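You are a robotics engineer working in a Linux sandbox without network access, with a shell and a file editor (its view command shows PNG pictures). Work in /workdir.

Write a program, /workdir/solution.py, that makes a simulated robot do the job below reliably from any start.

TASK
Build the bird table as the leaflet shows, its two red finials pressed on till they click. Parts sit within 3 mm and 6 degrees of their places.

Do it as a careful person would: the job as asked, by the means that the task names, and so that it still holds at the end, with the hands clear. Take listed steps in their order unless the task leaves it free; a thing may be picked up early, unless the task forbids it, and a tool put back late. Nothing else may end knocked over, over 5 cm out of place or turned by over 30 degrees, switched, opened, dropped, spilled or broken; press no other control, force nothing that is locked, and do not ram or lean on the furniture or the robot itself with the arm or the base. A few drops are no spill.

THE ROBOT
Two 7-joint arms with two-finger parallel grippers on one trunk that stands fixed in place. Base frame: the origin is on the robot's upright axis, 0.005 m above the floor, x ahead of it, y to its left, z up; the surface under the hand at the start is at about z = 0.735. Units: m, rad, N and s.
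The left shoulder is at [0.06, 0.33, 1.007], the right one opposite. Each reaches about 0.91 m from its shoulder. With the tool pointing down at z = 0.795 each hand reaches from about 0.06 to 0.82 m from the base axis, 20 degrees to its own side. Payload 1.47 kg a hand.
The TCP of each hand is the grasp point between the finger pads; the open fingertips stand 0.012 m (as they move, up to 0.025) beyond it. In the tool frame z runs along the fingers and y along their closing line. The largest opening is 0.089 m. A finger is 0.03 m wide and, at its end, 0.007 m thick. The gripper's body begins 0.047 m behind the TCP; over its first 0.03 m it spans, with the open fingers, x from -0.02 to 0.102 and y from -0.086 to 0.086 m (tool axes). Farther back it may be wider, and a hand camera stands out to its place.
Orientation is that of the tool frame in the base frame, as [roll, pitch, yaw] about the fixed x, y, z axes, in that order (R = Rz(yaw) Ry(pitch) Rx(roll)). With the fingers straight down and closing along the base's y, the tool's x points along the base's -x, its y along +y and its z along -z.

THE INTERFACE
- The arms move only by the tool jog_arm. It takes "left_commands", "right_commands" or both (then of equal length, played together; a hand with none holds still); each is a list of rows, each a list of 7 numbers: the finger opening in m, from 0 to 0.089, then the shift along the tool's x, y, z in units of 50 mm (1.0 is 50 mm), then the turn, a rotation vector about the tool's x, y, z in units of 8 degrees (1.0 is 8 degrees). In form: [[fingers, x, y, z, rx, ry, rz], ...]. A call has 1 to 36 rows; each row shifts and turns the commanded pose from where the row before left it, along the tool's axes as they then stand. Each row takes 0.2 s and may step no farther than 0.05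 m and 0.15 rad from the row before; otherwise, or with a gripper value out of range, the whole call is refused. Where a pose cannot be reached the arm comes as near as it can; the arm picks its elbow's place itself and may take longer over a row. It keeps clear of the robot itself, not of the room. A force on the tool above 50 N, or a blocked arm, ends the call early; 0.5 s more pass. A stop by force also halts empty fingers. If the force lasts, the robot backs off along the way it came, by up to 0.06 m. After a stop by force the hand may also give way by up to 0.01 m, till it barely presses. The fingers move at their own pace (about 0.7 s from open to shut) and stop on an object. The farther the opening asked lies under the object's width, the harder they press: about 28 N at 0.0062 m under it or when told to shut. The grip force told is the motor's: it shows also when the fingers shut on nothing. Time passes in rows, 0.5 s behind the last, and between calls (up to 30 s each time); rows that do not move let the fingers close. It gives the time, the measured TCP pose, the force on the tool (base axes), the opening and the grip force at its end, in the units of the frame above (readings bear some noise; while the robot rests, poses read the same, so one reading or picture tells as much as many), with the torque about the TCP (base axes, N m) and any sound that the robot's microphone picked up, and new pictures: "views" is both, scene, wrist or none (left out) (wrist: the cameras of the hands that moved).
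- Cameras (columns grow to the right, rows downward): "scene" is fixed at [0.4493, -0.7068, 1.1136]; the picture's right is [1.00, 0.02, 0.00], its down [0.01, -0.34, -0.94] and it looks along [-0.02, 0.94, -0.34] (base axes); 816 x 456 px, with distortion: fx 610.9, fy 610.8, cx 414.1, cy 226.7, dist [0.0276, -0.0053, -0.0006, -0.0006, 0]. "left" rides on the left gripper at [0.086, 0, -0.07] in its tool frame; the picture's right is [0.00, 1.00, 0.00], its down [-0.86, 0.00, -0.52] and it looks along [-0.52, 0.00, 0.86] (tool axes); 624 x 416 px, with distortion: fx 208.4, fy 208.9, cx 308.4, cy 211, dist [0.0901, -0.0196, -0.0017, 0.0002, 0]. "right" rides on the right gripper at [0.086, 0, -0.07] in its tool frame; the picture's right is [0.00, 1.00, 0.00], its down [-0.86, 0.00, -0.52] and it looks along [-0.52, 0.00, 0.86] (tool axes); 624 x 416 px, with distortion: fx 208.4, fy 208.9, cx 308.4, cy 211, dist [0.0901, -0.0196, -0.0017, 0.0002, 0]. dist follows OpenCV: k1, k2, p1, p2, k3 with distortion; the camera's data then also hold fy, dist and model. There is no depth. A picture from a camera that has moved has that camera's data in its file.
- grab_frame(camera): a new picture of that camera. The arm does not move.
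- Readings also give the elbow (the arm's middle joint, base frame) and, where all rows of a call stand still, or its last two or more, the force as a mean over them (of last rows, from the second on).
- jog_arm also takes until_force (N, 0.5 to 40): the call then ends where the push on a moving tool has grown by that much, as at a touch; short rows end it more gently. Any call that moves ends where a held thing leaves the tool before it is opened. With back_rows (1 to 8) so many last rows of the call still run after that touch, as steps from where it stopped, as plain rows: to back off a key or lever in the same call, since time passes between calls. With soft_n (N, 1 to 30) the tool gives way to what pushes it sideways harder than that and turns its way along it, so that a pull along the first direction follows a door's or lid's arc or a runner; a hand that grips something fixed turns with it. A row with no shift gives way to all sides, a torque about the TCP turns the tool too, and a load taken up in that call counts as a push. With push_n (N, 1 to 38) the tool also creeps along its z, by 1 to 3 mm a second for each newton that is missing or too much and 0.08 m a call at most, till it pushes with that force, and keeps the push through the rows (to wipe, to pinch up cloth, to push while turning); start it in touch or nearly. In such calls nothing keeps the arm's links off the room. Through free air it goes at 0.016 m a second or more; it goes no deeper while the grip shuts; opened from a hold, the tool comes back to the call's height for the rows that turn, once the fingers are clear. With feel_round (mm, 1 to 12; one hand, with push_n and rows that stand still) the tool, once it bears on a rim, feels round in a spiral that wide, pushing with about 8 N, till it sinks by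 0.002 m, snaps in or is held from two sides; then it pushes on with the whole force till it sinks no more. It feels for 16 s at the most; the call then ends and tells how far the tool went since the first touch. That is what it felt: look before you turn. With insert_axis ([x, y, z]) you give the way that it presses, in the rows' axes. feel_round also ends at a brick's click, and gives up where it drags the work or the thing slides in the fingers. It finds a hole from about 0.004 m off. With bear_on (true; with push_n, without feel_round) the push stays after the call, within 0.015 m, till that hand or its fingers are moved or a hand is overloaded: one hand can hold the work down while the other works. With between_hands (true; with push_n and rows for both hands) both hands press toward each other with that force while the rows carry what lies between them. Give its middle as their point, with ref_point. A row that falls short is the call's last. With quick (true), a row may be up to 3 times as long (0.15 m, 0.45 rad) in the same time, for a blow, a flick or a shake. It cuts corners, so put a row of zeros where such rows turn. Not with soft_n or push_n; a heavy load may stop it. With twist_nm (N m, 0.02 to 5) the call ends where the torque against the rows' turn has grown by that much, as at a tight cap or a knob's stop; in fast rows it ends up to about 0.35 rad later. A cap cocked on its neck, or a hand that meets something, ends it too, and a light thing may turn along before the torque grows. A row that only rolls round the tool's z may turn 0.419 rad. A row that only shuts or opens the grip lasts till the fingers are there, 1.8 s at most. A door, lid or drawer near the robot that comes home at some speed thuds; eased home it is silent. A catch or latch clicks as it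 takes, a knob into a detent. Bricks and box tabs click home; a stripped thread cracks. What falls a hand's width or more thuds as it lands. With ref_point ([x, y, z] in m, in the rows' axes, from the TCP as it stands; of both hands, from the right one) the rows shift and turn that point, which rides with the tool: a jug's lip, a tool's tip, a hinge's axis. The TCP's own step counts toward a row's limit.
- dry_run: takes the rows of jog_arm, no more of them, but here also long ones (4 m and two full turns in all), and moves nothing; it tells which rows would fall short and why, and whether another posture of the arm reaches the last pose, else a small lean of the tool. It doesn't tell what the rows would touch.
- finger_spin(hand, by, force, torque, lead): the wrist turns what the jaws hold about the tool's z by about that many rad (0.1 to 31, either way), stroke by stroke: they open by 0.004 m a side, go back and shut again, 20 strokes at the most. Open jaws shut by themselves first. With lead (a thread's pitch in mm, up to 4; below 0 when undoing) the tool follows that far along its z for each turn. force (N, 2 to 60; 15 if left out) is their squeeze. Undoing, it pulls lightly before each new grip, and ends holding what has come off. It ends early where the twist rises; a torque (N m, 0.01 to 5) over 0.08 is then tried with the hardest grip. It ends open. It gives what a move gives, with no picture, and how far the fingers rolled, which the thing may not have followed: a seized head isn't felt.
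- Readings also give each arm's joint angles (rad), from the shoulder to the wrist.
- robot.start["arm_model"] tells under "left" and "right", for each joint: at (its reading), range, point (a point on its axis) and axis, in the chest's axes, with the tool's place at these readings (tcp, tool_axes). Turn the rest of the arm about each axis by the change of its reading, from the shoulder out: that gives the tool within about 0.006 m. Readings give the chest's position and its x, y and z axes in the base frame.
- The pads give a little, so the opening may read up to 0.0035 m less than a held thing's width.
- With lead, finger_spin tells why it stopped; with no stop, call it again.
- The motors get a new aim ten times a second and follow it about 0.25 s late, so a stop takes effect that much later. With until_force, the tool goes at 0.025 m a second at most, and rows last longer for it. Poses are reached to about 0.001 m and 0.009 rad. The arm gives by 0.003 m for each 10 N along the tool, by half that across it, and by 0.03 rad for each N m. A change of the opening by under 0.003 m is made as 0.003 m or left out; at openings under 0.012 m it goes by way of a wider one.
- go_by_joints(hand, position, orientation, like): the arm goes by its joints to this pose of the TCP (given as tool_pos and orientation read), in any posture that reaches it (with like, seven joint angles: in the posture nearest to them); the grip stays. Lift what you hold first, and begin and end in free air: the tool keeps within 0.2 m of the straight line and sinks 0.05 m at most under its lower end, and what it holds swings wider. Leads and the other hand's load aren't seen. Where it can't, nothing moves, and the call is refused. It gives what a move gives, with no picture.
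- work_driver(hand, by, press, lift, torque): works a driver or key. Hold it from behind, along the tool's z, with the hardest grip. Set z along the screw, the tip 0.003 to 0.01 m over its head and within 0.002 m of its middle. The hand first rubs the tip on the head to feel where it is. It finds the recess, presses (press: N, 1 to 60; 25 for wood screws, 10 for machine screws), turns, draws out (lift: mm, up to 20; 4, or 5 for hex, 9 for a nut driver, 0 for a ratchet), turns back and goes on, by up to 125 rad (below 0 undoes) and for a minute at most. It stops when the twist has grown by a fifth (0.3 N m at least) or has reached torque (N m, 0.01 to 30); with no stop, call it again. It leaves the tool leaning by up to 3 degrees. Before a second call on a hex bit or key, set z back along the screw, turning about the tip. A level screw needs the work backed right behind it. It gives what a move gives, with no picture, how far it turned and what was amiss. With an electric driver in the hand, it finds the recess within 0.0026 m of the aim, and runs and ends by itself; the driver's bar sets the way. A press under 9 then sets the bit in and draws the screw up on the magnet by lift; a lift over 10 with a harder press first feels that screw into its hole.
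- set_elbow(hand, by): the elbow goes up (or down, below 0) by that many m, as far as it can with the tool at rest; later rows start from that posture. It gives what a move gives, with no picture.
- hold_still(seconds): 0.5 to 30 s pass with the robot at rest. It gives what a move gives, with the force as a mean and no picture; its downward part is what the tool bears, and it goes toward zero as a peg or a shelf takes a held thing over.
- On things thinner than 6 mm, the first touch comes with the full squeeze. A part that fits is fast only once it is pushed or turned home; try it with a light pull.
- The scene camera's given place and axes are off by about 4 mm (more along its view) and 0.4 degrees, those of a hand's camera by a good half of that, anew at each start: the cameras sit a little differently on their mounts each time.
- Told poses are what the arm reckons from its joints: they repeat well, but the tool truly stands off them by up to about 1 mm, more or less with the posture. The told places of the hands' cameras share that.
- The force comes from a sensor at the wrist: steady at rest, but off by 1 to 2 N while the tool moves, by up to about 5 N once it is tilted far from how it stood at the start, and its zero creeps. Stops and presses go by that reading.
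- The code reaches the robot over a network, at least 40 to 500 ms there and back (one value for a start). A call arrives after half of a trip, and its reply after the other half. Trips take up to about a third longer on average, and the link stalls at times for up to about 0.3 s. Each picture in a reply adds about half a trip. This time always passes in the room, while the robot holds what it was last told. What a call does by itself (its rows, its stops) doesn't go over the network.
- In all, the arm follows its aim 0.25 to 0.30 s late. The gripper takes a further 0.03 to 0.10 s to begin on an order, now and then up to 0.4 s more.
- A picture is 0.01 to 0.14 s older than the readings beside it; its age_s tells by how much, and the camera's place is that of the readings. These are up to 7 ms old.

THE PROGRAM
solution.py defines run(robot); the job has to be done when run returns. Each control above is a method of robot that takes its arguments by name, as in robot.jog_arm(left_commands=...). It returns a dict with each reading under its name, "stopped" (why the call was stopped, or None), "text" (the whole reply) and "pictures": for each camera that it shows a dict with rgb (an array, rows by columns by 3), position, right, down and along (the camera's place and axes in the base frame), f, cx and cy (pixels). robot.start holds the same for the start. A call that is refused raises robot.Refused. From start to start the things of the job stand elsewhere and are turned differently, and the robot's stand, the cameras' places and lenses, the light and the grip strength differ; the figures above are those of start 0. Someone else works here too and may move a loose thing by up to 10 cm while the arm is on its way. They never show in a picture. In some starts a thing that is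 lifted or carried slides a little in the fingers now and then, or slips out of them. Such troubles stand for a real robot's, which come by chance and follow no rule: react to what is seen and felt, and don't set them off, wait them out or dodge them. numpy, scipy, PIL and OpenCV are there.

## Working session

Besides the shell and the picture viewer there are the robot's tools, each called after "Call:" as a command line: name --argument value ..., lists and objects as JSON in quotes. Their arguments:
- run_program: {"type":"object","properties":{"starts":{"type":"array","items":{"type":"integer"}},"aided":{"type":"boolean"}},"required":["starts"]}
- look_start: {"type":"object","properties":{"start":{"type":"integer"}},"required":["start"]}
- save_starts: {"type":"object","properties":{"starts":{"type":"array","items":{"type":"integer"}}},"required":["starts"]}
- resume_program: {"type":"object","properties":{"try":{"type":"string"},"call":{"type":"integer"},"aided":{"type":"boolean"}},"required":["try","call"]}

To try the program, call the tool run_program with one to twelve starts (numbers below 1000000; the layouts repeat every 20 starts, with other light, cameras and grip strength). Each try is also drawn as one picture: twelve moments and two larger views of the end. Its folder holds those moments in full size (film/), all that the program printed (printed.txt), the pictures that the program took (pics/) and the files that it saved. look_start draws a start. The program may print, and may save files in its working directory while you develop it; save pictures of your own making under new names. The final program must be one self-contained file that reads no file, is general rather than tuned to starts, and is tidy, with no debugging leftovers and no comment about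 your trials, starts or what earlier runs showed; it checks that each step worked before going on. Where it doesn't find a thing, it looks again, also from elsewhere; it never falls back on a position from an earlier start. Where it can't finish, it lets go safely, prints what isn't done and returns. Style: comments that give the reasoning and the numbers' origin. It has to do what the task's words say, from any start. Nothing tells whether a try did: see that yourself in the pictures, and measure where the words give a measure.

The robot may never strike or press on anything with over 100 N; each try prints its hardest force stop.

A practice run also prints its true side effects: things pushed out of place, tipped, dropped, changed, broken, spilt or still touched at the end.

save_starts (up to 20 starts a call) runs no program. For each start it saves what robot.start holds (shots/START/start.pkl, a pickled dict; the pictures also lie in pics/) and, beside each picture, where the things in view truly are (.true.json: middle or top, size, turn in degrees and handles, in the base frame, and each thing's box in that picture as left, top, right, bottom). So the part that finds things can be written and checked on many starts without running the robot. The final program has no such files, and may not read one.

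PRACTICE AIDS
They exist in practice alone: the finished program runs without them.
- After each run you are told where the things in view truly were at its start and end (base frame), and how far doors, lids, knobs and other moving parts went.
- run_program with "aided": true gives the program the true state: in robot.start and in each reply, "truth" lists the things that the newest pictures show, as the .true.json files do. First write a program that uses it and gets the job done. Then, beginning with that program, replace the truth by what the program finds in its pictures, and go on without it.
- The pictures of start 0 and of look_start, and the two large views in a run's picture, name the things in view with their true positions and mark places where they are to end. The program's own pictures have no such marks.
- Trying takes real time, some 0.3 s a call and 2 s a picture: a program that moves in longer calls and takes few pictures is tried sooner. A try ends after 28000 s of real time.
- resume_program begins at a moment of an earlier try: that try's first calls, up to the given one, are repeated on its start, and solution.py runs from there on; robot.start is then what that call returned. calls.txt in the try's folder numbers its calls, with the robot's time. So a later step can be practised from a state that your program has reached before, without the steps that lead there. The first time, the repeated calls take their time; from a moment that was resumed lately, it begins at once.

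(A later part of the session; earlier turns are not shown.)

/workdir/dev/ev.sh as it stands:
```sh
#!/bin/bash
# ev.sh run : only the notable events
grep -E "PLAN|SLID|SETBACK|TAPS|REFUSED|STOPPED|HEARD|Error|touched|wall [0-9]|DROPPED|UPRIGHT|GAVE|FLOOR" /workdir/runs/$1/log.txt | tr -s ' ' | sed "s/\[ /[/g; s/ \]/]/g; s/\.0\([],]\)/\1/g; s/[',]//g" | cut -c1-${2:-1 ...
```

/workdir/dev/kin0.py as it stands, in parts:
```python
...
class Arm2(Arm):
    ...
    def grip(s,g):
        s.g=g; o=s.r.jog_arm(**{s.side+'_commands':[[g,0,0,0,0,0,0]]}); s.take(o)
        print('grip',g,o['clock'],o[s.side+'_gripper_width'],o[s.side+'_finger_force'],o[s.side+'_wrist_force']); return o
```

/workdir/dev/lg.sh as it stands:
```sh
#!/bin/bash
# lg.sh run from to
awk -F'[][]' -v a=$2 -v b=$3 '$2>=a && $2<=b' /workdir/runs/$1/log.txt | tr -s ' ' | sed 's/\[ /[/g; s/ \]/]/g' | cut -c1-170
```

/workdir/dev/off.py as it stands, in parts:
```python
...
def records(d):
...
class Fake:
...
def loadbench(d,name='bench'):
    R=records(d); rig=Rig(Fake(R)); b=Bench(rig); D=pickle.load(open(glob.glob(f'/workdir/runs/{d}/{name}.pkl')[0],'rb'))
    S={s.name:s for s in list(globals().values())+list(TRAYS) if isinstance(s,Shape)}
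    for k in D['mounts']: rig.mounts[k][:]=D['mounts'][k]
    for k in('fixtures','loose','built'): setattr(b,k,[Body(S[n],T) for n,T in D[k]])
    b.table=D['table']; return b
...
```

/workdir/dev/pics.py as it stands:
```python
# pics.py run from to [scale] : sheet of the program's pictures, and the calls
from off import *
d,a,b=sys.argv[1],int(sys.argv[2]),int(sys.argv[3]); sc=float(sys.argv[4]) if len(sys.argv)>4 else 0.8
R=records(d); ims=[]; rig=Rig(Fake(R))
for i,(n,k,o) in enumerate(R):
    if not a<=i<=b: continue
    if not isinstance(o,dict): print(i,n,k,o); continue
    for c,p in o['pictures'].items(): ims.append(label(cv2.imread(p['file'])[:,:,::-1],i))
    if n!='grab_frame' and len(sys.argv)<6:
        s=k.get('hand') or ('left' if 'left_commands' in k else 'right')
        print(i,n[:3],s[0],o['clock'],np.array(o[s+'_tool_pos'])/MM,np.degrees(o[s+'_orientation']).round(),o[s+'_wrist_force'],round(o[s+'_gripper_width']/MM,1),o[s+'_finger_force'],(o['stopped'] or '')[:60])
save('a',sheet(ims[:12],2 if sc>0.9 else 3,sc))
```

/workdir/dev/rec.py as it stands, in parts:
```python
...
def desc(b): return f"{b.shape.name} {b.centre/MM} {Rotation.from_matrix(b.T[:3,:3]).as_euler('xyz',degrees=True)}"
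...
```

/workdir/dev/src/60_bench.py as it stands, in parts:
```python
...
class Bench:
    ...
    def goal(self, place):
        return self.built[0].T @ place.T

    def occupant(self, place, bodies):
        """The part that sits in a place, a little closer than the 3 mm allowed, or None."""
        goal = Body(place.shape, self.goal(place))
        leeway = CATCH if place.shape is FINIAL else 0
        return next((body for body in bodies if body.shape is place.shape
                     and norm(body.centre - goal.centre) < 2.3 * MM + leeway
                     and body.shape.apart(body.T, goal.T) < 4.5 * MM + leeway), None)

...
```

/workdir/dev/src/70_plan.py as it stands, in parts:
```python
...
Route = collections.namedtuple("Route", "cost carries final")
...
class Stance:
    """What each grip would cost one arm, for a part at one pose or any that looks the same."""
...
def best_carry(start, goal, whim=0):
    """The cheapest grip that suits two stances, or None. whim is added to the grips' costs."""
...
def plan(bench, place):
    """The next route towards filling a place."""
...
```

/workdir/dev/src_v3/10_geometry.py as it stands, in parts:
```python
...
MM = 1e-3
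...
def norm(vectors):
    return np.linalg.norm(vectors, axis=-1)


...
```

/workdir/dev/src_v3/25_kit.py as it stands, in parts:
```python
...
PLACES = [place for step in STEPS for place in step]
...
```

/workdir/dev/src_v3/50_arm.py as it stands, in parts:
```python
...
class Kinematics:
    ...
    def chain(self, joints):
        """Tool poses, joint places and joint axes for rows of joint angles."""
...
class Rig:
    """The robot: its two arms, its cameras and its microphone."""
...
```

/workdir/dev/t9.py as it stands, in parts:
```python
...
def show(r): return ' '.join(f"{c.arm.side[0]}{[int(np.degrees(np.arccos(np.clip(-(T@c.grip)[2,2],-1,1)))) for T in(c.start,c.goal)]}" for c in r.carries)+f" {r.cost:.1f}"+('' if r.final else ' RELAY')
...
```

```bash
cd /workdir/dev; ./ev.sh 031_start118 | tail -75 | head -30; echo; ./ev.sh 031_start117 | grep -n "cap" | head; cat t9.py; cat off.py
```

```text
[31] PLAN short slat True 0.5 (left [0 0] [-0 0 37])
[51] TAPS short slat 1 -0.0
[57] PLAN short slat True 0.5 (left [0 0] [-0 0 37])
[80] TAPS short slat 2 -0.2
[86] PLAN long slat True 0.5 (left [0 0] [-0 0 37])
[104] TAPS long slat 1 -0.6
[110] PLAN long slat True 0.5 (left [0 0] [-0 0 37])
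[128] TAPS long slat 1 -0.4
[134] PLAN apple peg True 0.9 (right [0 0] [-0 0 31])
[153] TAPS apple peg 1 -0.0
[159] PLAN seed dish True 0.4 (right [0 0] [-0 0 34])
[176] TAPS seed dish 1 0.8
[183] PLAN post True 0.4 (left [0 0] [-0 0 93])
[203] TAPS post 1 0.1
[209] PLAN post True 0.4 (left [0 0] [-0 0 93])
[228] TAPS post 1 0.8
[234] PLAN post True 0.4 (left [0 0] [-0 0 93])
[254] TAPS post 2 -0.2
[260] PLAN post True 0.5 (left [0 0] [-0 0 93])
[279] TAPS post 1 0.7
[285] PLAN wall plate True 0.9 (left [0 0] [-0 0 30])
[303] TAPS wall plate 1 -0.3
[309] PLAN wall plate True 0.9 (left [2 0] [-0 0 30])
[327] TAPS wall plate 1 -0.2
[333] PLAN gable True 0.4 (left [0 0] [-0 0 35])
[351] TAPS gable 1 0.1
[357] PLAN gable True 0.4 (left [0 0] [-0 0 35])
[375] TAPS gable 1 -0.0
[381] PLAN ridge beam True 0.7 (right [1 0] [-0 0 35])
[410] TAPS ridge beam 3 -1.3

40:[497] SETBACK no way was found to bring the ridge cap to its place
41:[506] SETBACK no way was found to bring the ridge cap to its place
42:[514] SETBACK no way was found to bring the ridge cap to its place
43:[522] SETBACK no way was found to bring the ridge cap to its place
44:[530] SETBACK no way was found to bring the ridge cap to its place
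45:[538] SETBACK no way was found to bring the ridge cap to its place
46:[546] SETBACK no way was found to bring the ridge cap to its place
47:[554] SETBACK no way was found to bring the ridge cap to its place
48:[562] SETBACK no way was found to bring the ridge cap to its place
49:[570] SETBACK no way was found to bring the ridge cap to its place
# offline plan test: t9.py run[:dump]...
import os; os.environ['OPENBLAS_NUM_THREADS']='1'
from off import *
def show(r): return ' '.join(f"{c.arm.side[0]}{[int(np.degrees(np.arccos(np.clip(-(T@c.grip)[2,2],-1,1)))) for T in(c.start,c.goal)]}" for c in r.carries)+f" {r.cost:.1f}"+('' if r.final else ' RELAY')
def planall(b,quiet=True,limit=99):
    for step in STEPS:
        for pl in sorted(step,key=lambda p:-b.goal(p)[0,3]):
            if b.occupant(pl,b.built): continue
            limit-=1
            if limit<0: return
            for i in range(4):
                t=time.time()
                try: r=plan(b,pl)
                except Setback as e: print('FAIL',e); break
                c=r.carries[-1]
                if not quiet or r.cost>2.5 or not r.final or i: print(c.part.shape.name,show(r),f'{time.time()-t:.0f}s',end=' | ',flush=True)
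                c.part.T=c.goal
                if r.final: b.loose.remove(c.part); b.built.append(c.part); break
if __name__=='__main__':
  for d in sys.argv[1:]:
    b=loadbench(*d.split(':')); print('==',d,len(b.loose)); planall(b); print()
  print(rss())
# offline helpers: load sources, replay recordings
import glob,os,pickle,time,sys,json
for _f in sorted(glob.glob('/workdir/dev/src/*.py')): exec(compile(open(_f).read(),_f,'exec'))
from util import save,sheet,label
np.set_printoptions(precision=2,suppress=True,linewidth=200)
def log(*a): print(*a)
def records(d):
    d=glob.glob('/workdir/runs/'+d)[0]; out=[]
    with open(d+'/rec.pkl','rb') as f:
        while True:
            try: out.append(pickle.load(f))
            except EOFError: break
    files={c:sorted(glob.glob(f'{d}/pics/*_{c}.png'),key=lambda p:int(os.path.basename(p).split('_')[0])) for c in('scene','left','right')}
    for n,k,o in out:
        if isinstance(o,dict):
            for c,p in o['pictures'].items(): p['file']=files[c].pop(0) if files[c] else None
    return out
def withrgb(o):
    o=dict(o); o['pictures']={c:{**p,'rgb':cv2.imread(p['file'])[:,:,::-1].copy()} for c,p in o['pictures'].items()}; return o
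class Fake:
    class Refused(Exception): pass
    def __init__(s,recs): s.recs=recs; s.start=withrgb(recs[0][2]); s.n=0
def allviews(d):
    R=records(d); rig=Rig(Fake(R)); V=[]
    for i,(n,k,o) in enumerate(R):
        if not isinstance(o,dict): continue
        for a in rig.arms:
            if a.side+'_tool_pos' in o: a.read(o)
        for c in o['pictures']:
            rig.robot.grab_frame=lambda camera: withrgb(o); v=rig.view(c); v.cam=c; v.n=i; V.append(v)
    return R,rig,V
def draw(v,bodies,k=2,others=None):
    im=cv2.resize(v.rgb,None,fx=k,fy=k,interpolation=cv2.INTER_CUBIC)
    for b in bodies:
        t=Trace(v,b,bodies if others is None else others,3)
        if not len(t): continue
        e,w=t.match(0,1)
        for p,x in zip(t.pixels,w): cv2.circle(im,tuple(np.round(((p+.5)*k-.5)*16).astype(int).tolist()),12,(0,255,0) if x>0.4 else (255,0,255),-1,cv2.LINE_AA,4)
    return im
def desc(b): return f"{b.shape.name} {b.centre/MM} {Rotation.from_matrix(b.T[:3,:3]).as_euler('xyz',degrees=True)}"
def loadscene(d):
    R,rig,V=allviews('00[67]_start'+str(d))
    B,m,sl=pickle.load(open(f'/workdir/tmp/scene{d}.pkl','rb'))
    for k in m: rig.mounts[k][:]=m[k]
    for v,s in zip(V,sl): v.slack[:]=s
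    S={s.name:s for s in globals().values() if isinstance(s,Shape)}; S.setdefault('tray',Shape("tray","grey",[Z]).block(329.6,299.6,11.3))
    return R,rig,V,[Body(S[n],T) for n,T in B]
def loadbench(d,name='bench'):
    R=records(d); rig=Rig(Fake(R)); b=Bench(rig); D=pickle.load(open(glob.glob(f'/workdir/runs/{d}/{name}.pkl')[0],'rb'))
    S={s.name:s for s in list(globals().values())+list(TRAYS) if isinstance(s,Shape)}
    for k in D['mounts']: rig.mounts[k][:]=D['mounts'][k]
    for k in('fixtures','loose','built'): setattr(b,k,[Body(S[n],T) for n,T in D[k]])
    b.table=D['table']; return b
def runviews(d,name='bench'):
    R,rig,V=allviews(d); b=loadbench(d,name)
    for k in rig.mounts: rig.mounts[k][:]=b.rig.mounts[k]
    return R,b,{v.n:v for v in V if v.n}
def crop(v,b,r=45,k=5,others=(),over=True):
    u,w=np.rint(v.project(moved(b.seen_at(v),b.shape.centre))).astype(int)
    im=draw(v,[b] if over else [],k,list(others)); im=cv2.copyMakeBorder(im,r*k,r*k,r*k,r*k,0)
    return im[max(w,0)*k:(max(w,0)+2*r)*k,max(u,0)*k:(max(u,0)+2*r)*k]
class Replay(Fake):
    def __getattr__(s,name):
        def f(**k):
            s.n+=1; n,kk,o=s.recs[s.n]; assert n==name,(s.n,n,name); return withrgb(o)
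        return f
def dump(*a): pass
def viewat(R,b,n):
    rig=b.rig; m=n
    while 'left_tool_pos' not in R[m][2]: m-=1
    for a in rig.arms: a.read(R[m][2])
    rig.robot.grab_frame=lambda camera: withrgb(R[n][2]); v=rig.view(R[n][1]['camera']); v.n=n; return v
def note(**k): pass
```

View /workdir/runs/031_start118/film.png

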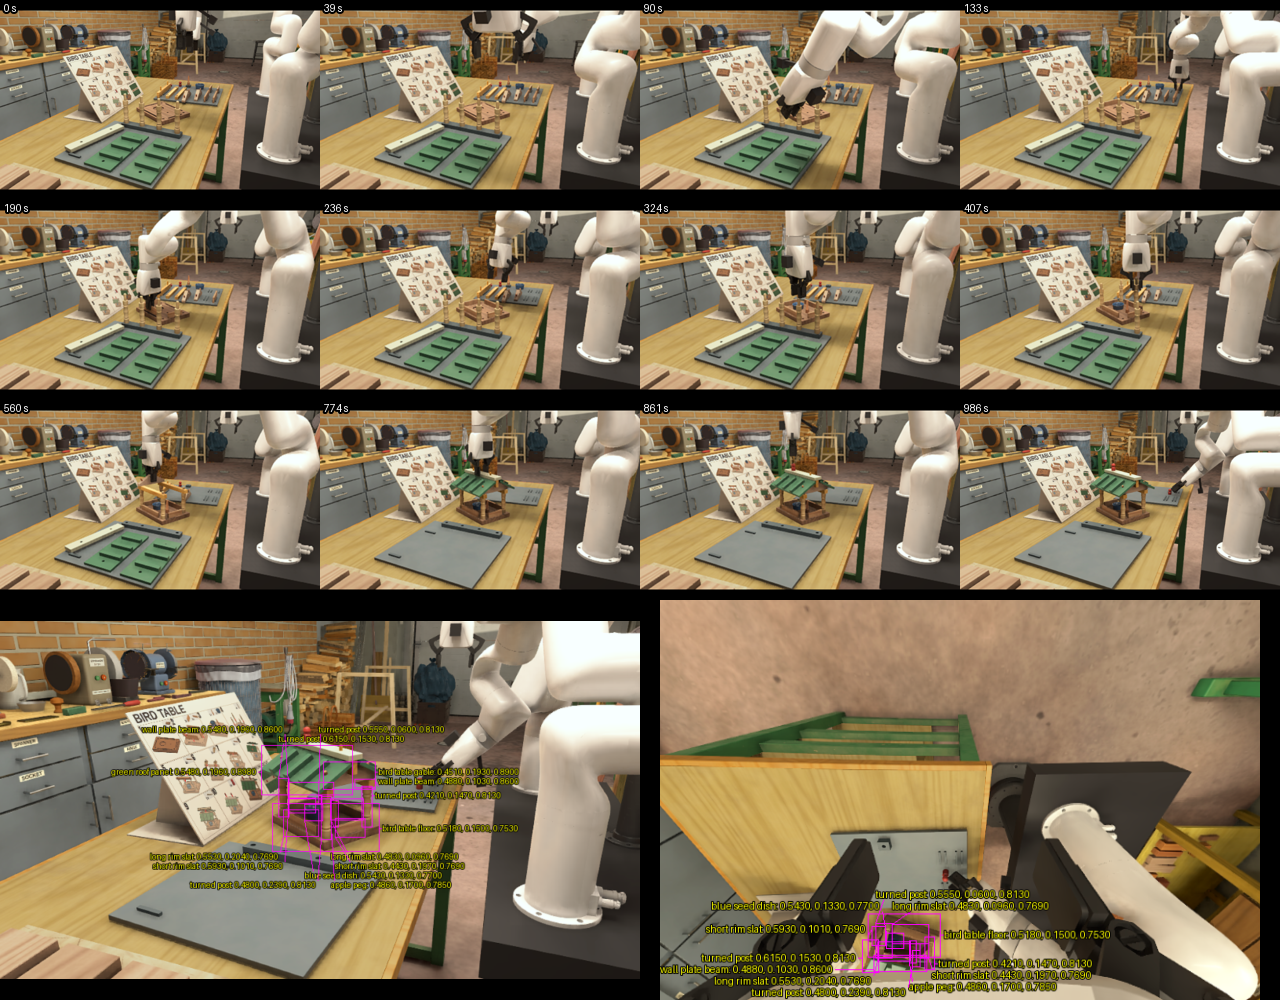

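```bash
cd /workdir/dev; ./lg.sh 031_start118 500 562 | cut -c1-150; cat txt.py; python txt.py 031_start118 $(seq 540 556) | cut -c1-700
```

```text
[501] in hand 0.63 [-0.09 0.18 -0. -0.02 0.03 -0.03] loose 0.63 [-0.22 0.18 0.08 -0.02 0.64 -0.03] 
[505] in hand 0.54 [-0.31 -0.08 -0. -0.07 -0.07 0.02] loose 0.56 [-0.03 -0.06 -0.66 -0.1 -1.34 0.01] 
[505] floor [-0.23 1.02 0.04 0.01 -0.02 0.13] 0.75 1.7
[507] in hand 0.54 [0.04 -0.05 -0. -0.07 -0.01 0.01] loose 0.54 [0.2 -0.06 -0.23 -0.05 -0.26 0.01] 
[507] floor [0.32 -0.08 0.03 0. -0.01 -0.01] 0.73 1.6
[507] mates 1 [-0.49 0.22 0. 0. -0.01 -0.01]
[509] down 3.0 [0.89 0.2 9.95] [-0.2 -0.2 -0.3]
[510] down 6.0 [0.28 0.24 2.2] [0.2 -0.4 0.2]
[510] TAPS finial 1 2.2
[516] floor [-0.16 -0.02 -0.02 -0.02 -0.01 -0.] 0.68 4.3
[516] built [[0.0, 0.0, 0.0, 0.0, 0.0, 0.0, 0.0, 0.0, 0.0, 0.0, 0.0, 0.0, 0.0, 0.6, 0.5, 0.4, 0.7, 0.7, 0.6], [0.0, 0.0, 0.0, 0.0, 0.0, 0.0, 0.0, 0.0,
[516] SITS finial [0.77 0.34 0.33 0.28 0.67 0.43 0.42] 2.0 2.4 [0.22 0.34 2.31]
[523] press 3.0 0.7 [-0.4 -0.3 0.5] False
[524] press 10 0.6 [-0.5 -0.1 1.] False
[525] press 16 0.6 [-0.4 0.1 1.7] False
[526] HEARD snap
[526] press 22 -0.7 [-0.5 -0.1 1.3] True
[527] PLAN finial False 7.0 ('left', [50, 45], [-24.0, 0.0, 31.0])
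[532] confirm 0.76 [-2.31 -0.89 -0.01] rival 0.76 2
[535] touched [2.81 -0.24 -1.75 0.17 0. -0.17] room 3.25 error -0.0
[537] confirm 0.76 [-0.17 0.14 0.04] rival 0.71 0
[538] gripped -0.2 [0.47 -0.14 -0.2 0.08 0.06 -0.14] [-0.1 -0.3 -0.2]
[540] in hand 0.64 [0.26 0.15 -0. -0.03 0.08 -0.02] loose 0.64 [0.1 0.16 -0.56 -0.03 1.23 -0.02] 
[543] REFUSED go_by_joints it found no way there; nothing moved
[545] REFUSED go_by_joints it found no way there; nothing moved
[545] SETBACK go_by_joints was refused: it found no way there; nothing moved
[548] in hand 0.52 [0.05 0.34 0.01 0.11 0.15 -0.07] loose 0.55 [-0.05 0.31 0.36 0.1 -0.16 -0.07] 
[550] put down [0.34 0.19 0.14]
[553] SETBACK the left arm fell short
[555] SETBACK the left arm fell short
[557] SETBACK the left arm fell short
[559] SETBACK the left arm fell short
[561] SETBACK the left arm fell short
from off import *
R=records(sys.argv[1])
for i in map(int,sys.argv[2:]):
    n,k,o=R[i]; print(i,n,{a:(b if 'commands' not in a else (len(b),np.sum(b,0)[1:]*[50,50,50,8,8,8])) for a,b in k.items()})
    print(o if isinstance(o,str) else o['text'][:700]); print(' stopped:',None if isinstance(o,str) else o['stopped'])
540 grab_frame {'camera': 'left'}
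taken
 stopped: None
541 jog_arm {'left_commands': (5, array([ 89.33,   0.  , -72.64,   0.  ,   0.  ,   0.  ]))}
clock: 879.9
left_tool_pos: [0.6066, -0.254, 0.9305]
left_orientation: [-3.14, -0.887, -0.932]
left_wrist_force: [-0.5, -0.3, -0.2]
left_moment: [0.0, -0.07, 0.09]
left_gripper_width: 0.0166
left_finger_force: 20.1
left_joint angles: [0.744, 0.784, 0.129, 1.438, 0.33, 0.045, -0.461]
left_elbow: [0.235, 0.16, 1.178]
right_tool_pos: [0.3309, -0.5493, 1.07]
right_orientation: [3.14, 0.001, -1.571]
right_wrist_force: [-0.1, -0.3, -0.4]
right_moment: [0.05, 0.03, 0.01]
right_gripper_width: 0.0889
right_finger_force: 0.1
right_joint angles: [-0.681, -0.442, 0.0, 2.169, 0.0, 1.415, 0.89]
right_elbow: [-0.0, -0.2812, 1.294]
left joints allow a turn about the tool's z of: [3.665, -4.014]
chest positi
 stopped: None
542 go_by_joints {'hand': 'left', 'position': [0.39549822798230355, -0.2852997486589237, 0.8662333468933272], 'orientation': [-2.85665948961881, -0.0953222025466276, -1.9886863262493053], 'like': [1.060357623835125, 0.6972827869222072, 0.047480065312972775, 1.4324540791502565, -0.2018009017347603, 0.7401593224652459, -0.7517510513625962]}
clock: 881.6
left_tool_pos: [0.3961, -0.2848, 0.866]
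left_orientation: [-2.857, -0.093, -1.988]
left_wrist_force: [0.0, 0.1, -0.2]
left_moment: [-0.03, 0.0, 0.0]
left_gripper_width: 0.0166
left_finger_force: 18.9
left_joint angles: [1.061, 0.698, 0.047, 1.431, -0.204, 0.744, -0.75]
left_elbow: [0.169, 0.1289, 1.1979]
right_tool_pos: [0.3306, -0.5495, 1.0701]
right_orientation: [3.14, 0.001, -1.571]
right_wrist_force: [-0.2, -0.2, -0.2]
right_moment: [0.04, 0.02, 0.0]
right_gripper_width: 0.0889
right_finger_force: 0.1
right_joint angles: [-0.682, -0.442, 0.0, 2.169, 0.0, 1.415, 0.89]
right_elbow: [-0.0, -0.2812, 1.294]
chest position: [-0.0001, -0.0001, 1.0069]
chest axes: [[1.0, 0.0, 0.0], 
 stopped: None
543 go_by_joints {'hand': 'left', 'position': [0.33993278149431005, -0.1917534102495346, 0.9309858286705047], 'orientation': [3.140957498210174, 0.787915561894871, -2.6189472652234427], 'like': [1.37671524767025, 0.6105655738444145, -0.03403986937405446, 1.426908158300513, -0.7336018034695206, 1.4353186449304918, -1.0425021027251924]}
it found no way there; nothing moved
 stopped: None
544 go_by_joints {'hand': 'left', 'position': [0.3530166637135912, -0.2387515032744767, 0.8749914097017943], 'orientation': [-2.942130229857273, 0.35817055719654456, -2.3106951073727084], 'like': [1.218857623835125, 0.6542827869222072, 0.006480065312972769, 1.4289540791502566, -0.4688009017347603, 1.0896593224652458, -0.8962510513625962]}
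clock: 882.9
left_tool_pos: [0.3532, -0.2392, 0.8754]
left_orientation: [-2.946, 0.356, -2.312]
left_wrist_force: [0.3, -0.6, 0.1]
left_moment: [0.09, 0.03, 0.04]
left_gripper_width: 0.0166
left_finger_force: 19.4
left_joint angles: [1.222, 0.656, 0.0, 1.422, -0.459, 1.093, -0.904]
left_elbow: [0.1351, 0.1231, 1.2068]
right_tool_pos: [0.3308, -0.5494, 1.0701]
right_orientation: [3.14, 0.001, -1.571]
right_wrist_force: [0.0, -0.3, -0.3]
right_moment: [0.06, 0.04, 0.0]
right_gripper_width: 0.0889
right_finger_force: 0.1
right_joint angles: [-0.681, -0.442, 0.0, 2.169, 0.0, 1.415, 0.89]
right_elbow: [-0.0, -0.2812, 1.294]
chest position: [-0.0, -0.0001, 1.0069]
chest axes: [[1.0, 0.0, 0.0], [0.
 stopped: None
545 go_by_joints {'hand': 'left', 'position': [0.33993278149431005, -0.1917534102495346, 0.9309858286705047], 'orientation': [3.140957498210174, 0.787915561894871, -2.6189472652234427], 'like': [1.37671524767025, 0.6105655738444145, -0.03403986937405446, 1.426908158300513, -0.7336018034695206, 1.4353186449304918, -1.0425021027251924]}
it found no way there; nothing moved
 stopped: None
546 go_by_joints {'hand': 'left', 'position': [0.23659359966701704, 0.004434873558937236, 0.8109858286705047], 'orientation': [3.1409574982101733, 0.787915561894871, 3.140639266357845], 'like': [1.415719199765424, 0.02314998395932405, -0.001976412313474334, 2.6509168097929035, -1.2685371333469944, 0.8235646626977272, -0.6521938714850332]}
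clock: 885.2
left_tool_pos: [0.2362, 0.0045, 0.8109]
left_orientation: [3.138, 0.785, 3.138]
left_wrist_force: [0.2, -0.4, -0.5]
left_moment: [0.05, -0.08, 0.04]
left_gripper_width: 0.0166
left_finger_force: 19.2
left_joint angles: [1.3, 0.023, 0.113, 2.651, -1.267, 0.824, -0.656]
left_elbow: [0.0701, 0.2719, 1.2991]
right_tool_pos: [0.3309, -0.5492, 1.07]
right_orientation: [3.14, 0.001, -1.571]
right_wrist_force: [-0.3, -0.2, 0.2]
right_moment: [0.04, 0.0, -0.01]
right_gripper_width: 0.0889
right_finger_force: 0.1
right_joint angles: [-0.681, -0.442, 0.0, 2.169, 0.0, 1.415, 0.89]
right_elbow: [-0.0, -0.2812, 1.294]
chest position: [-0.0, 0.0, 1.0069]
chest axes: [[1.0, 0.0, 0.0], [0.0, 1.0
 stopped: None
547 jog_arm {'left_commands': (9, array([ -70.76, -184.53,   71.  ,    0.  ,    0.  ,    0.  ]))}
clock: 887.6
left_tool_pos: [0.3371, -0.1803, 0.8109]
left_orientation: [3.138, 0.784, 3.14]
left_wrist_force: [-0.4, -0.5, -0.2]
left_moment: [0.05, -0.09, 0.04]
left_gripper_width: 0.0166
left_finger_force: 19.6
left_joint angles: [1.265, 0.525, 0.017, 1.936, -1.175, 0.834, -0.958]
left_elbow: [0.1172, 0.1462, 1.2341]
right_tool_pos: [0.3309, -0.5494, 1.0699]
right_orientation: [3.14, 0.0, -1.571]
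right_wrist_force: [-0.3, -0.2, 0.0]
right_moment: [0.04, 0.0, -0.01]
right_gripper_width: 0.0889
right_finger_force: 0.1
right_joint angles: [-0.681, -0.442, 0.0, 2.169, 0.0, 1.414, 0.89]
right_elbow: [-0.0, -0.2812, 1.294]
left joints allow a turn about the tool's z of: [2.094, -4.712]
chest po
 stopped: None
548 grab_frame {'camera': 'left'}
taken
 stopped: None
549 jog_arm {'left_commands': (5, array([12.78, -0.37, 12.71, -0.03, -0.15,  0.13])), 'until_force': 3.0}
clock: 889.4
left_tool_pos: [0.3372, -0.1803, 0.7927]
left_orientation: [3.136, 0.794, 3.138]
left_wrist_force: [-0.4, -0.3, -0.2]
left_moment: [0.03, -0.1, 0.02]
left_gripper_width: 0.0166
left_finger_force: 19.8
left_joint angles: [1.274, 0.569, 0.009, 1.925, -1.208, 0.827, -0.913]
left_elbow: [0.118, 0.137, 1.226]
right_tool_pos: [0.3309, -0.5493, 1.07]
right_orientation: [3.14, 0.001, -1.571]
right_wrist_force: [-0.3, -0.1, 0.1]
right_moment: [0.02, 0.0, -0.02]
right_gripper_width: 0.0889
right_finger_force: 0.1
right_joint angles: [-0.681, -0.442, 0.0, 2.169, 0.0, 1.415, 0.89]
right_elbow: [-0.0, -0.2812, 1.294]
left joints allow a turn about the tool's z of: [2.094, -4.712]
chest posit
 stopped: None
550 jog_arm {'left_commands': (22, array([15.64, -0.05, 15.48,  0.  ,  0.  ,  0.  ])), 'until_force': 3.0}
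clock: 892.1
left_tool_pos: [0.3371, -0.1803, 0.7861]
left_orientation: [3.137, 0.793, 3.138]
left_wrist_force: [0.1, -0.1, 0.0]
left_moment: [0.02, -0.06, 0.01]
left_gripper_width: 0.0166
left_finger_force: 19.9
left_joint angles: [1.274, 0.585, 0.007, 1.922, -1.216, 0.822, -0.901]
left_elbow: [0.1199, 0.1331, 1.222]
right_tool_pos: [0.3309, -0.5494, 1.07]
right_orientation: [3.14, 0.001, -1.571]
right_wrist_force: [-0.3, -0.1, 0.0]
right_moment: [0.03, 0.0, -0.01]
right_gripper_width: 0.0889
right_finger_force: 0.0
right_joint angles: [-0.681, -0.442, 0.0, 2.169, 0.0, 1.415, 0.89]
right_elbow: [-0.0, -0.2812, 1.294]
left joints allow a turn about the tool's z of: [2.094, -4.712]
chest posi
 stopped: stopped in row 10 (left hand): the force on the tool changed by as much as was asked; the commanded pose now lies on the row's line, as far along as the tool got
551 jog_arm {'left_commands': (1, array([0., 0., 0., 0., 0., 0.]))}
clock: 893.1
left_tool_pos: [0.3371, -0.1803, 0.7861]
left_orientation: [3.137, 0.793, 3.138]
left_wrist_force: [0.0, 0.0, -0.1]
left_mean force: [0.07, -0.11, -0.05]
left_moment: [0.01, -0.05, 0.0]
left_gripper_width: 0.0266
left_finger_force: 0.0
left_joint angles: [1.274, 0.585, 0.007, 1.922, -1.216, 0.822, -0.901]
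left_elbow: [0.1199, 0.1331, 1.222]
right_tool_pos: [0.3309, -0.5493, 1.07]
right_orientation: [3.14, 0.001, -1.571]
right_wrist_force: [-0.3, -0.1, 0.1]
right_mean force: [-0.28, -0.1, 0.08]
right_moment: [0.03, 0.01, -0.01]
right_gripper_width: 0.0889
right_finger_force: 0.2
right_joint angles: [-0.681, -0.442, 0.0, 2.169, 0.0, 1.415, 0.89]
right_elbow: [-0.0, -0.2812, 1.294]
 stopped: None
552 jog_arm {'left_commands': (5, array([  0.,   0., -55.,   0.,   0.,   0.]))}
clock: 894.2
left_tool_pos: [0.3253, -0.1799, 0.7978]
left_orientation: [3.137, 0.793, 3.136]
left_wrist_force: [-0.1, 0.0, -0.4]
left_moment: [0.01, -0.1, 0.0]
left_gripper_width: 0.0266
left_finger_force: 0.0
left_joint angles: [1.286, 0.548, 0.023, 1.941, -1.196, 0.846, -0.911]
left_elbow: [0.114, 0.1399, 1.23]
left hand out of reach, approached as far as the arm can: row 2 (row 2: the arm would meet the other arm; short by 0.006 m and 0.0 rad)
right_tool_pos: [0.3308, -0.5494, 1.07]
right_orientation: [3.14, 0.001, -1.571]
right_wrist_force: [-0.3, -0.1, 0.1]
right_moment: [0.03, 0.01, -0.01]
right_gripper_width: 0.0889
right_finger_force: 0.1
right_joint angles: [-0.681, -0.442, 0.0, 2.
 stopped: None
553 hold_still {'seconds': 1.5}
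clock: 896.2
left_tool_pos: [0.3254, -0.1802, 0.7979]
left_orientation: [3.137, 0.793, 3.138]
left_wrist_force: [0.0, -0.2, -0.5]
left_mean force: [-0.08, -0.11, -0.48]
left_moment: [0.03, -0.1, 0.01]
left_gripper_width: 0.0266
left_finger_force: 0.0
left_joint angles: [1.286, 0.548, 0.023, 1.939, -1.194, 0.846, -0.911]
left_elbow: [0.114, 0.1399, 1.23]
right_tool_pos: [0.3308, -0.5493, 1.07]
right_orientation: [3.14, 0.001, -1.571]
right_wrist_force: [-0.2, -0.2, 0.1]
right_mean force: [-0.26, -0.12, 0.08]
right_moment: [0.04, 0.01, -0.01]
right_gripper_width: 0.0889
right_finger_force: 0.1
right_joint angles: [-0.681, -0.442, 0.0, 2.169, 0.0, 1.415, 0.89]
right_elbow: [-0.0, -0.2812, 1.294
 stopped: None
554 jog_arm {'left_commands': (7, array([-113.99,    0.52, -112.27,    0.  ,    0.  ,    0.  ]))}
clock: 897.2
left_tool_pos: [0.3251, -0.1805, 0.7993]
left_orientation: [3.137, 0.793, 3.138]
left_wrist_force: [0.2, -0.3, -0.4]
left_moment: [0.04, -0.07, 0.02]
left_gripper_width: 0.0266
left_finger_force: 0.2
left_joint angles: [1.286, 0.546, 0.024, 1.941, -1.192, 0.848, -0.913]
left_elbow: [0.114, 0.1399, 1.23]
left hand out of reach, approached as far as the arm can: row 1 (row 1: the arm would meet the other arm; short by 0.021 m and 0.0 rad)
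right_tool_pos: [0.3309, -0.5493, 1.07]
right_orientation: [3.14, 0.001, -1.571]
right_wrist_force: [-0.3, -0.1, 0.1]
right_moment: [0.03, 0.0, -0.01]
right_gripper_width: 0.0889
right_finger_force: 0.0
right_joint angles: [-0.681, -0.442, 0.0, 2
 stopped: None
555 hold_still {'seconds': 1.5}
clock: 899.3
left_tool_pos: [0.3252, -0.1805, 0.7993]
left_orientation: [3.137, 0.793, 3.138]
left_wrist_force: [0.2, -0.3, -0.5]
left_mean force: [0.22, -0.34, -0.49]
left_moment: [0.04, -0.08, 0.03]
left_gripper_width: 0.0266
left_finger_force: 0.0
left_joint angles: [1.286, 0.546, 0.024, 1.941, -1.192, 0.848, -0.913]
left_elbow: [0.114, 0.1399, 1.23]
right_tool_pos: [0.3309, -0.5493, 1.07]
right_orientation: [3.14, 0.001, -1.571]
right_wrist_force: [-0.3, -0.1, 0.1]
right_mean force: [-0.27, -0.11, 0.05]
right_moment: [0.03, 0.0, -0.02]
right_gripper_width: 0.0889
right_finger_force: 0.1
right_joint angles: [-0.681, -0.442, 0.0, 2.169, 0.0, 1.415, 0.89]
right_elbow: [-0.0, -0.2812, 1.294]
 stopped: None
556 jog_arm {'left_commands': (7, array([-113.99,    0.52, -112.27,    0.  ,    0.  ,    0.  ]))}
clock: 900.3
left_tool_pos: [0.3252, -0.1805, 0.7993]
left_orientation: [3.137, 0.793, 3.138]
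left_wrist_force: [0.2, -0.4, -0.6]
left_moment: [0.04, -0.08, 0.03]
left_gripper_width: 0.0266
left_finger_force: 0.3
left_joint angles: [1.286, 0.546, 0.024, 1.941, -1.192, 0.848, -0.913]
left_elbow: [0.114, 0.1399, 1.23]
left hand out of reach, approached as far as the arm can: row 1 (row 1: the arm would meet the other arm; short by 0.023 m and 0.0 rad)
right_tool_pos: [0.3309, -0.5493, 1.07]
right_orientation: [3.14, 0.001, -1.571]
right_wrist_force: [-0.3, -0.1, 0.1]
right_moment: [0.03, 0.0, -0.01]
right_gripper_width: 0.0889
right_finger_force: 0.0
right_joint angles: [-0.681, -0.442, 0.0, 2
 stopped: None
```

```bash
cd /workdir/dev; ls ../runs/031_start118/*.pkl | tr '\n' ' ' | sed 's#../runs/031_start118/##g'; cat > t30.py <<'EOF'
import os; os.environ['OPENBLAS_NUM_THREADS']='1'
from off import *
R=records('031_start118'); rig=Rig(Fake(R)); a=rig.arms[0]; k=a.kinematics; o=rig.arms[1].kinematics
print(o.shoulder, k.shoulder)
np.set_printoptions(precision=3)
for n in (542,544,546,547,550,552):
    q=np.array(R[n][2]['left_joint angles']); T,p,ax=k.chain(q[None]); print(n,norm((p[0]-o.shoulder)[:,:2]),p[0][:,2])
q=np.array(R[543][1]['like']); T,p,ax=k.chain(q[None]); print('refused',norm((p[0]-o.shoulder)[:,:2]),p[0][:,2]); print(p[0])
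q=np.array(R[552][2]['right_joint angles']); print(o.chain(q[None])[1][0])
EOF
python t30.py; grep -l "would meet" ../runs/*/rec.pkl; grep -h REFUSED ../runs/0{18,19,30,31}*/log.txt | cut -d' ' -f2- | sort | uniq -c; for d in ../runs/0{18,19,30,31}*; do strings $d/rec.pkl | grep -o "(row [0-9]*: [a-z ,'-]*" | sed 's/(row [0-9]*: //' | sort | uniq -c | sed "s#^#$(basename $d) #"; done
```

```text
bench.pkl bench1.pkl bench10.pkl bench11.pkl bench12.pkl bench13.pkl bench14.pkl bench15.pkl bench16.pkl bench17.pkl bench18.pkl bench19.pkl bench2.pkl bench3.pkl bench4.pkl bench5.pkl bench6.pkl bench7.pkl bench8.pkl bench9.pkl notes.pkl rec.pkl stuck.pkl [ 0.06 -0.33  1.01] [0.06 0.33 1.01]
542 [0.66  0.66  0.504 0.472 0.305 0.305 0.311] [1.007 1.007 1.231 1.198 1.082 1.082 1.009]
544 [0.66  0.66  0.496 0.459 0.234 0.234 0.248] [1.007 1.007 1.239 1.207 1.108 1.108 1.014]
546 [0.66  0.66  0.654 0.602 0.383 0.383 0.342] [1.007 1.007 1.3   1.299 1.028 1.028 0.917]
547 [0.66  0.66  0.522 0.48  0.251 0.251 0.228] [1.007 1.007 1.26  1.234 1.017 1.017 0.917]
550 [0.66  0.66  0.507 0.467 0.249 0.249 0.227] [1.007 1.007 1.251 1.222 0.992 0.992 0.89 ]
552 [0.66  0.66  0.515 0.473 0.242 0.242 0.218] [1.007 1.007 1.257 1.23  1.005 1.005 0.903]
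refused [0.66  0.66  0.496 0.455 0.17  0.17  0.206] [1.007 1.007 1.247 1.217 1.132 1.132 1.037]
[[ 0.06   0.33   1.007]
 [ 0.06   0.33   1.007]
 [ 0.092  0.165  1.247]
 [ 0.102  0.123  1.217]
 [ 0.179 -0.209  1.132]
 [ 0.179 -0.209  1.132]
 [ 0.248 -0.245  1.037]]
[[ 0.06  -0.33   1.007]
 [ 0.06  -0.33   1.007]
 [-0.037 -0.251  1.272]
 [-0.001 -0.281  1.294]
 [ 0.272 -0.502  1.317]
 [ 0.272 -0.502  1.317]
 [ 0.331 -0.549  1.22 ]]
../runs/030_start104/rec.pkl
../runs/031_start114/rec.pkl
../runs/031_start118/rec.pkl
    284 REFUSED go_by_joints it found no way there; nothing movedbash: strings: command not found
bash: strings: command not found
bash: strings: command not found
bash: strings: command not found
bash: strings: command not found
bash: strings: command not found
bash: strings: command not found
bash: strings: command not found
bash: strings: command not found
bash: strings: command not found
bash: strings: command not found
bash: strings: command not found
bash: strings: command not found
bash: strings: command not found
bash: strings: command not found
bash: strings: command not found
bash: strings: command not found
bash: strings: command not found
bash: strings: command not found
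bash: strings: command not found
bash: strings: command not found
bash: strings: command not found
bash: strings: command not found
bash: strings: command not found
bash: strings: command not found
bash: strings: command not found
bash: strings: command not found
bash: strings: command not found
bash: strings: command not found
bash: strings: command not found
bash: strings: command not found
bash: strings: command not found
bash: strings: command not found
bash: strings: command not found
bash: strings: command not found
bash: strings: command not found
bash: strings: command not found
bash: strings: command not found
bash: strings: command not found
bash: strings: command not found
bash: strings: command not found
bash: strings: command not found
bash: strings: command not found
bash: strings: command not found
bash: strings: command not found
bash: strings: command not found
bash: strings: command not found
bash: strings: command not found
```

```bash
cd /workdir/dev; cat > t31.py <<'EOF'
from t9 import *
d,name,shape=sys.argv[1:4]
b=loadbench(d,name)
for x in b.loose+b.fixtures+b.built[:1]: print(desc(x))
pl=[p for p in PLACES if p.shape.name==shape and not b.occupant(p,b.built)][0]; goal=b.goal(pl); print('goal',goal[:3,3])
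for part in [x for x in b.loose if x.shape is pl.shape]:
    for arm in b.rig.arms:
        s=Stance(b,arm,part,part.T); g=Stance(b,arm,part,goal)
        for nm,(u,v) in dict(start=(s,s),goal=(g,g),both=(s,g)).items():
            fin=np.isfinite(u.costs).sum()
            c=best_carry(u,v); print(arm.side,nm,fin,c and (round(c.cost,1),show(Route(c.cost,[c],True)),(c.grip[:3,3]/MM).round()))
try: print(show(plan(b,pl)))
except Setback as e: print(e)
EOF
python t31.py 031_start118 bench19 finial; python t31.py 031_start117 stuck "ridge cap"
```

```text
finial [ 619.4  -267.05  763.84] [-127.85   80.39   -0.57]
tray of small parts [ 465.73 -168.11  756.57] [ 0.03 -0.04  1.3 ]
tray of roof parts [514.62 472.37 757.14] [-0.11 -0.01 -4.99]
leaflet's stand [797.09 123.48 881.82] [  0.25   0.04 -89.04]
floor [518.46 149.51 753.54] [  0.03  -0.02 147.39]
goal [0.47 0.18 0.93]
left start 14 (np.float64(5.3), 'l[35, 35] 5.3', array([-25.,   0.,   9.]))
left goal 2748 (np.float64(1.4), 'l[0, 0] 1.4', array([-0.,  0., 29.]))
left both 14 (np.float64(10.7), 'l[50, 44] 10.7', array([-24.,   0.,  31.]))
right start 816 (np.float64(1.5), 'r[5, 5] 1.5', array([-20.,   0.,  -2.]))
right goal 1775 (np.float64(2.0), 'r[0, 0] 2.0', array([-0.,  0., 29.]))
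right both 816 (np.float64(10.7), 'r[50, 44] 10.7', array([-24.,   0.,  31.]))
l[50, 45] 7.0 RELAY
ridge cap [763.67 430.53 754.7 ] [11.19  0.54 90.69]
finial [ 675.87 -313.32  754.96] [-105.73   82.24  -45.29]
finial [ 771.33 -295.88  748.6 ] [-0.   -0.    0.26]
tray of small parts [ 610.37 -197.85  747.41] [-0.03 -0.08 -3.73]
tray of roof parts [616.73 378.68 747.26] [-0.02 -0.08  1.29]
leaflet's stand [901.45 112.35 872.54] [  0.15  -0.07 -88.6 ]
floor [622.84  74.63 744.2 ] [  0.19  -0.07 166.3 ]
goal [0.62 0.08 0.91]
left start 0 None
left goal 113 (np.float64(0.9), 'l[0, 0] 0.9', array([-0.,  0., 27.]))
left both 0 None
right start 0 None
right goal 113 (np.float64(1.9), 'r[14, 14] 1.9', array([-4.,  0., 30.]))
right both 0 None
no way was found to bring the ridge cap to its place
```

```bash
cd /workdir/dev; cat top.py | head -20; python pics.py 031_start117 498 506 | tail -12
```

```text
# top.py run:dump:shapename ... : last review views round the loose part, with outlines
from t26 import *
ims=[]
for a in sys.argv[1:]:
    d,name,sh=a.split(':'); b=loadbench(d,name); R=records(d); n=pickle.load(open(f'/workdir/runs/{d}/{name}.pkl','rb'))['n']
    parts=[x for x in b.loose if x.shape.name.endswith(sh)]
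    print(a,n,'table',round(b.table/MM),[desc(p) for p in parts])
    V=lastviews(R,b,n)
    for v in V:
        if parts:
            u,w=np.rint(v.project(parts[-1].centre)).astype(int); im=cv2.copyMakeBorder(draw(v,parts[-1:],2,b.bodies),200,200,200,200,0)
            u,w=np.clip(u,0,623),np.clip(w,0,415); im=im[2*w:2*w+400,2*u:2*u+400]
        else: im=cv2.resize(v.rgb,(400,400))
        ims.append(label(im,f'{d[-3:]} {v.n}'))
    ims+=[np.zeros((400,400,3),np.uint8)]*(4-len(V))
save('a',sheet(ims,4))
498 go_ l 853.2 [691.5 333.4 951.6] [180. -35.  53.] [0.9, 0.8, 1.7] 88.7 0.0 
499 jog l 854.2 [691.8 333.6 926.9] [-180.  -35.   53.] [0.3, 0.6, 1.5] 88.7 0.1 
501 go_ l 856.4 [720.8 462.8 958.3] [-180.   15.  143.] [0.4, 0.5, 1.5] 88.7 0.1 
503 go_ l 862.2 [731.5 387.  957.4] [ 180.   15. -127.] [0.2, 0.5, 1.0] 88.7 0.1 
505 go_ l 864.4 [667.8 502.8 927.1] [180. -35. -37.] [0.0, 1.2, 1.1] 88.7 0.1 
```

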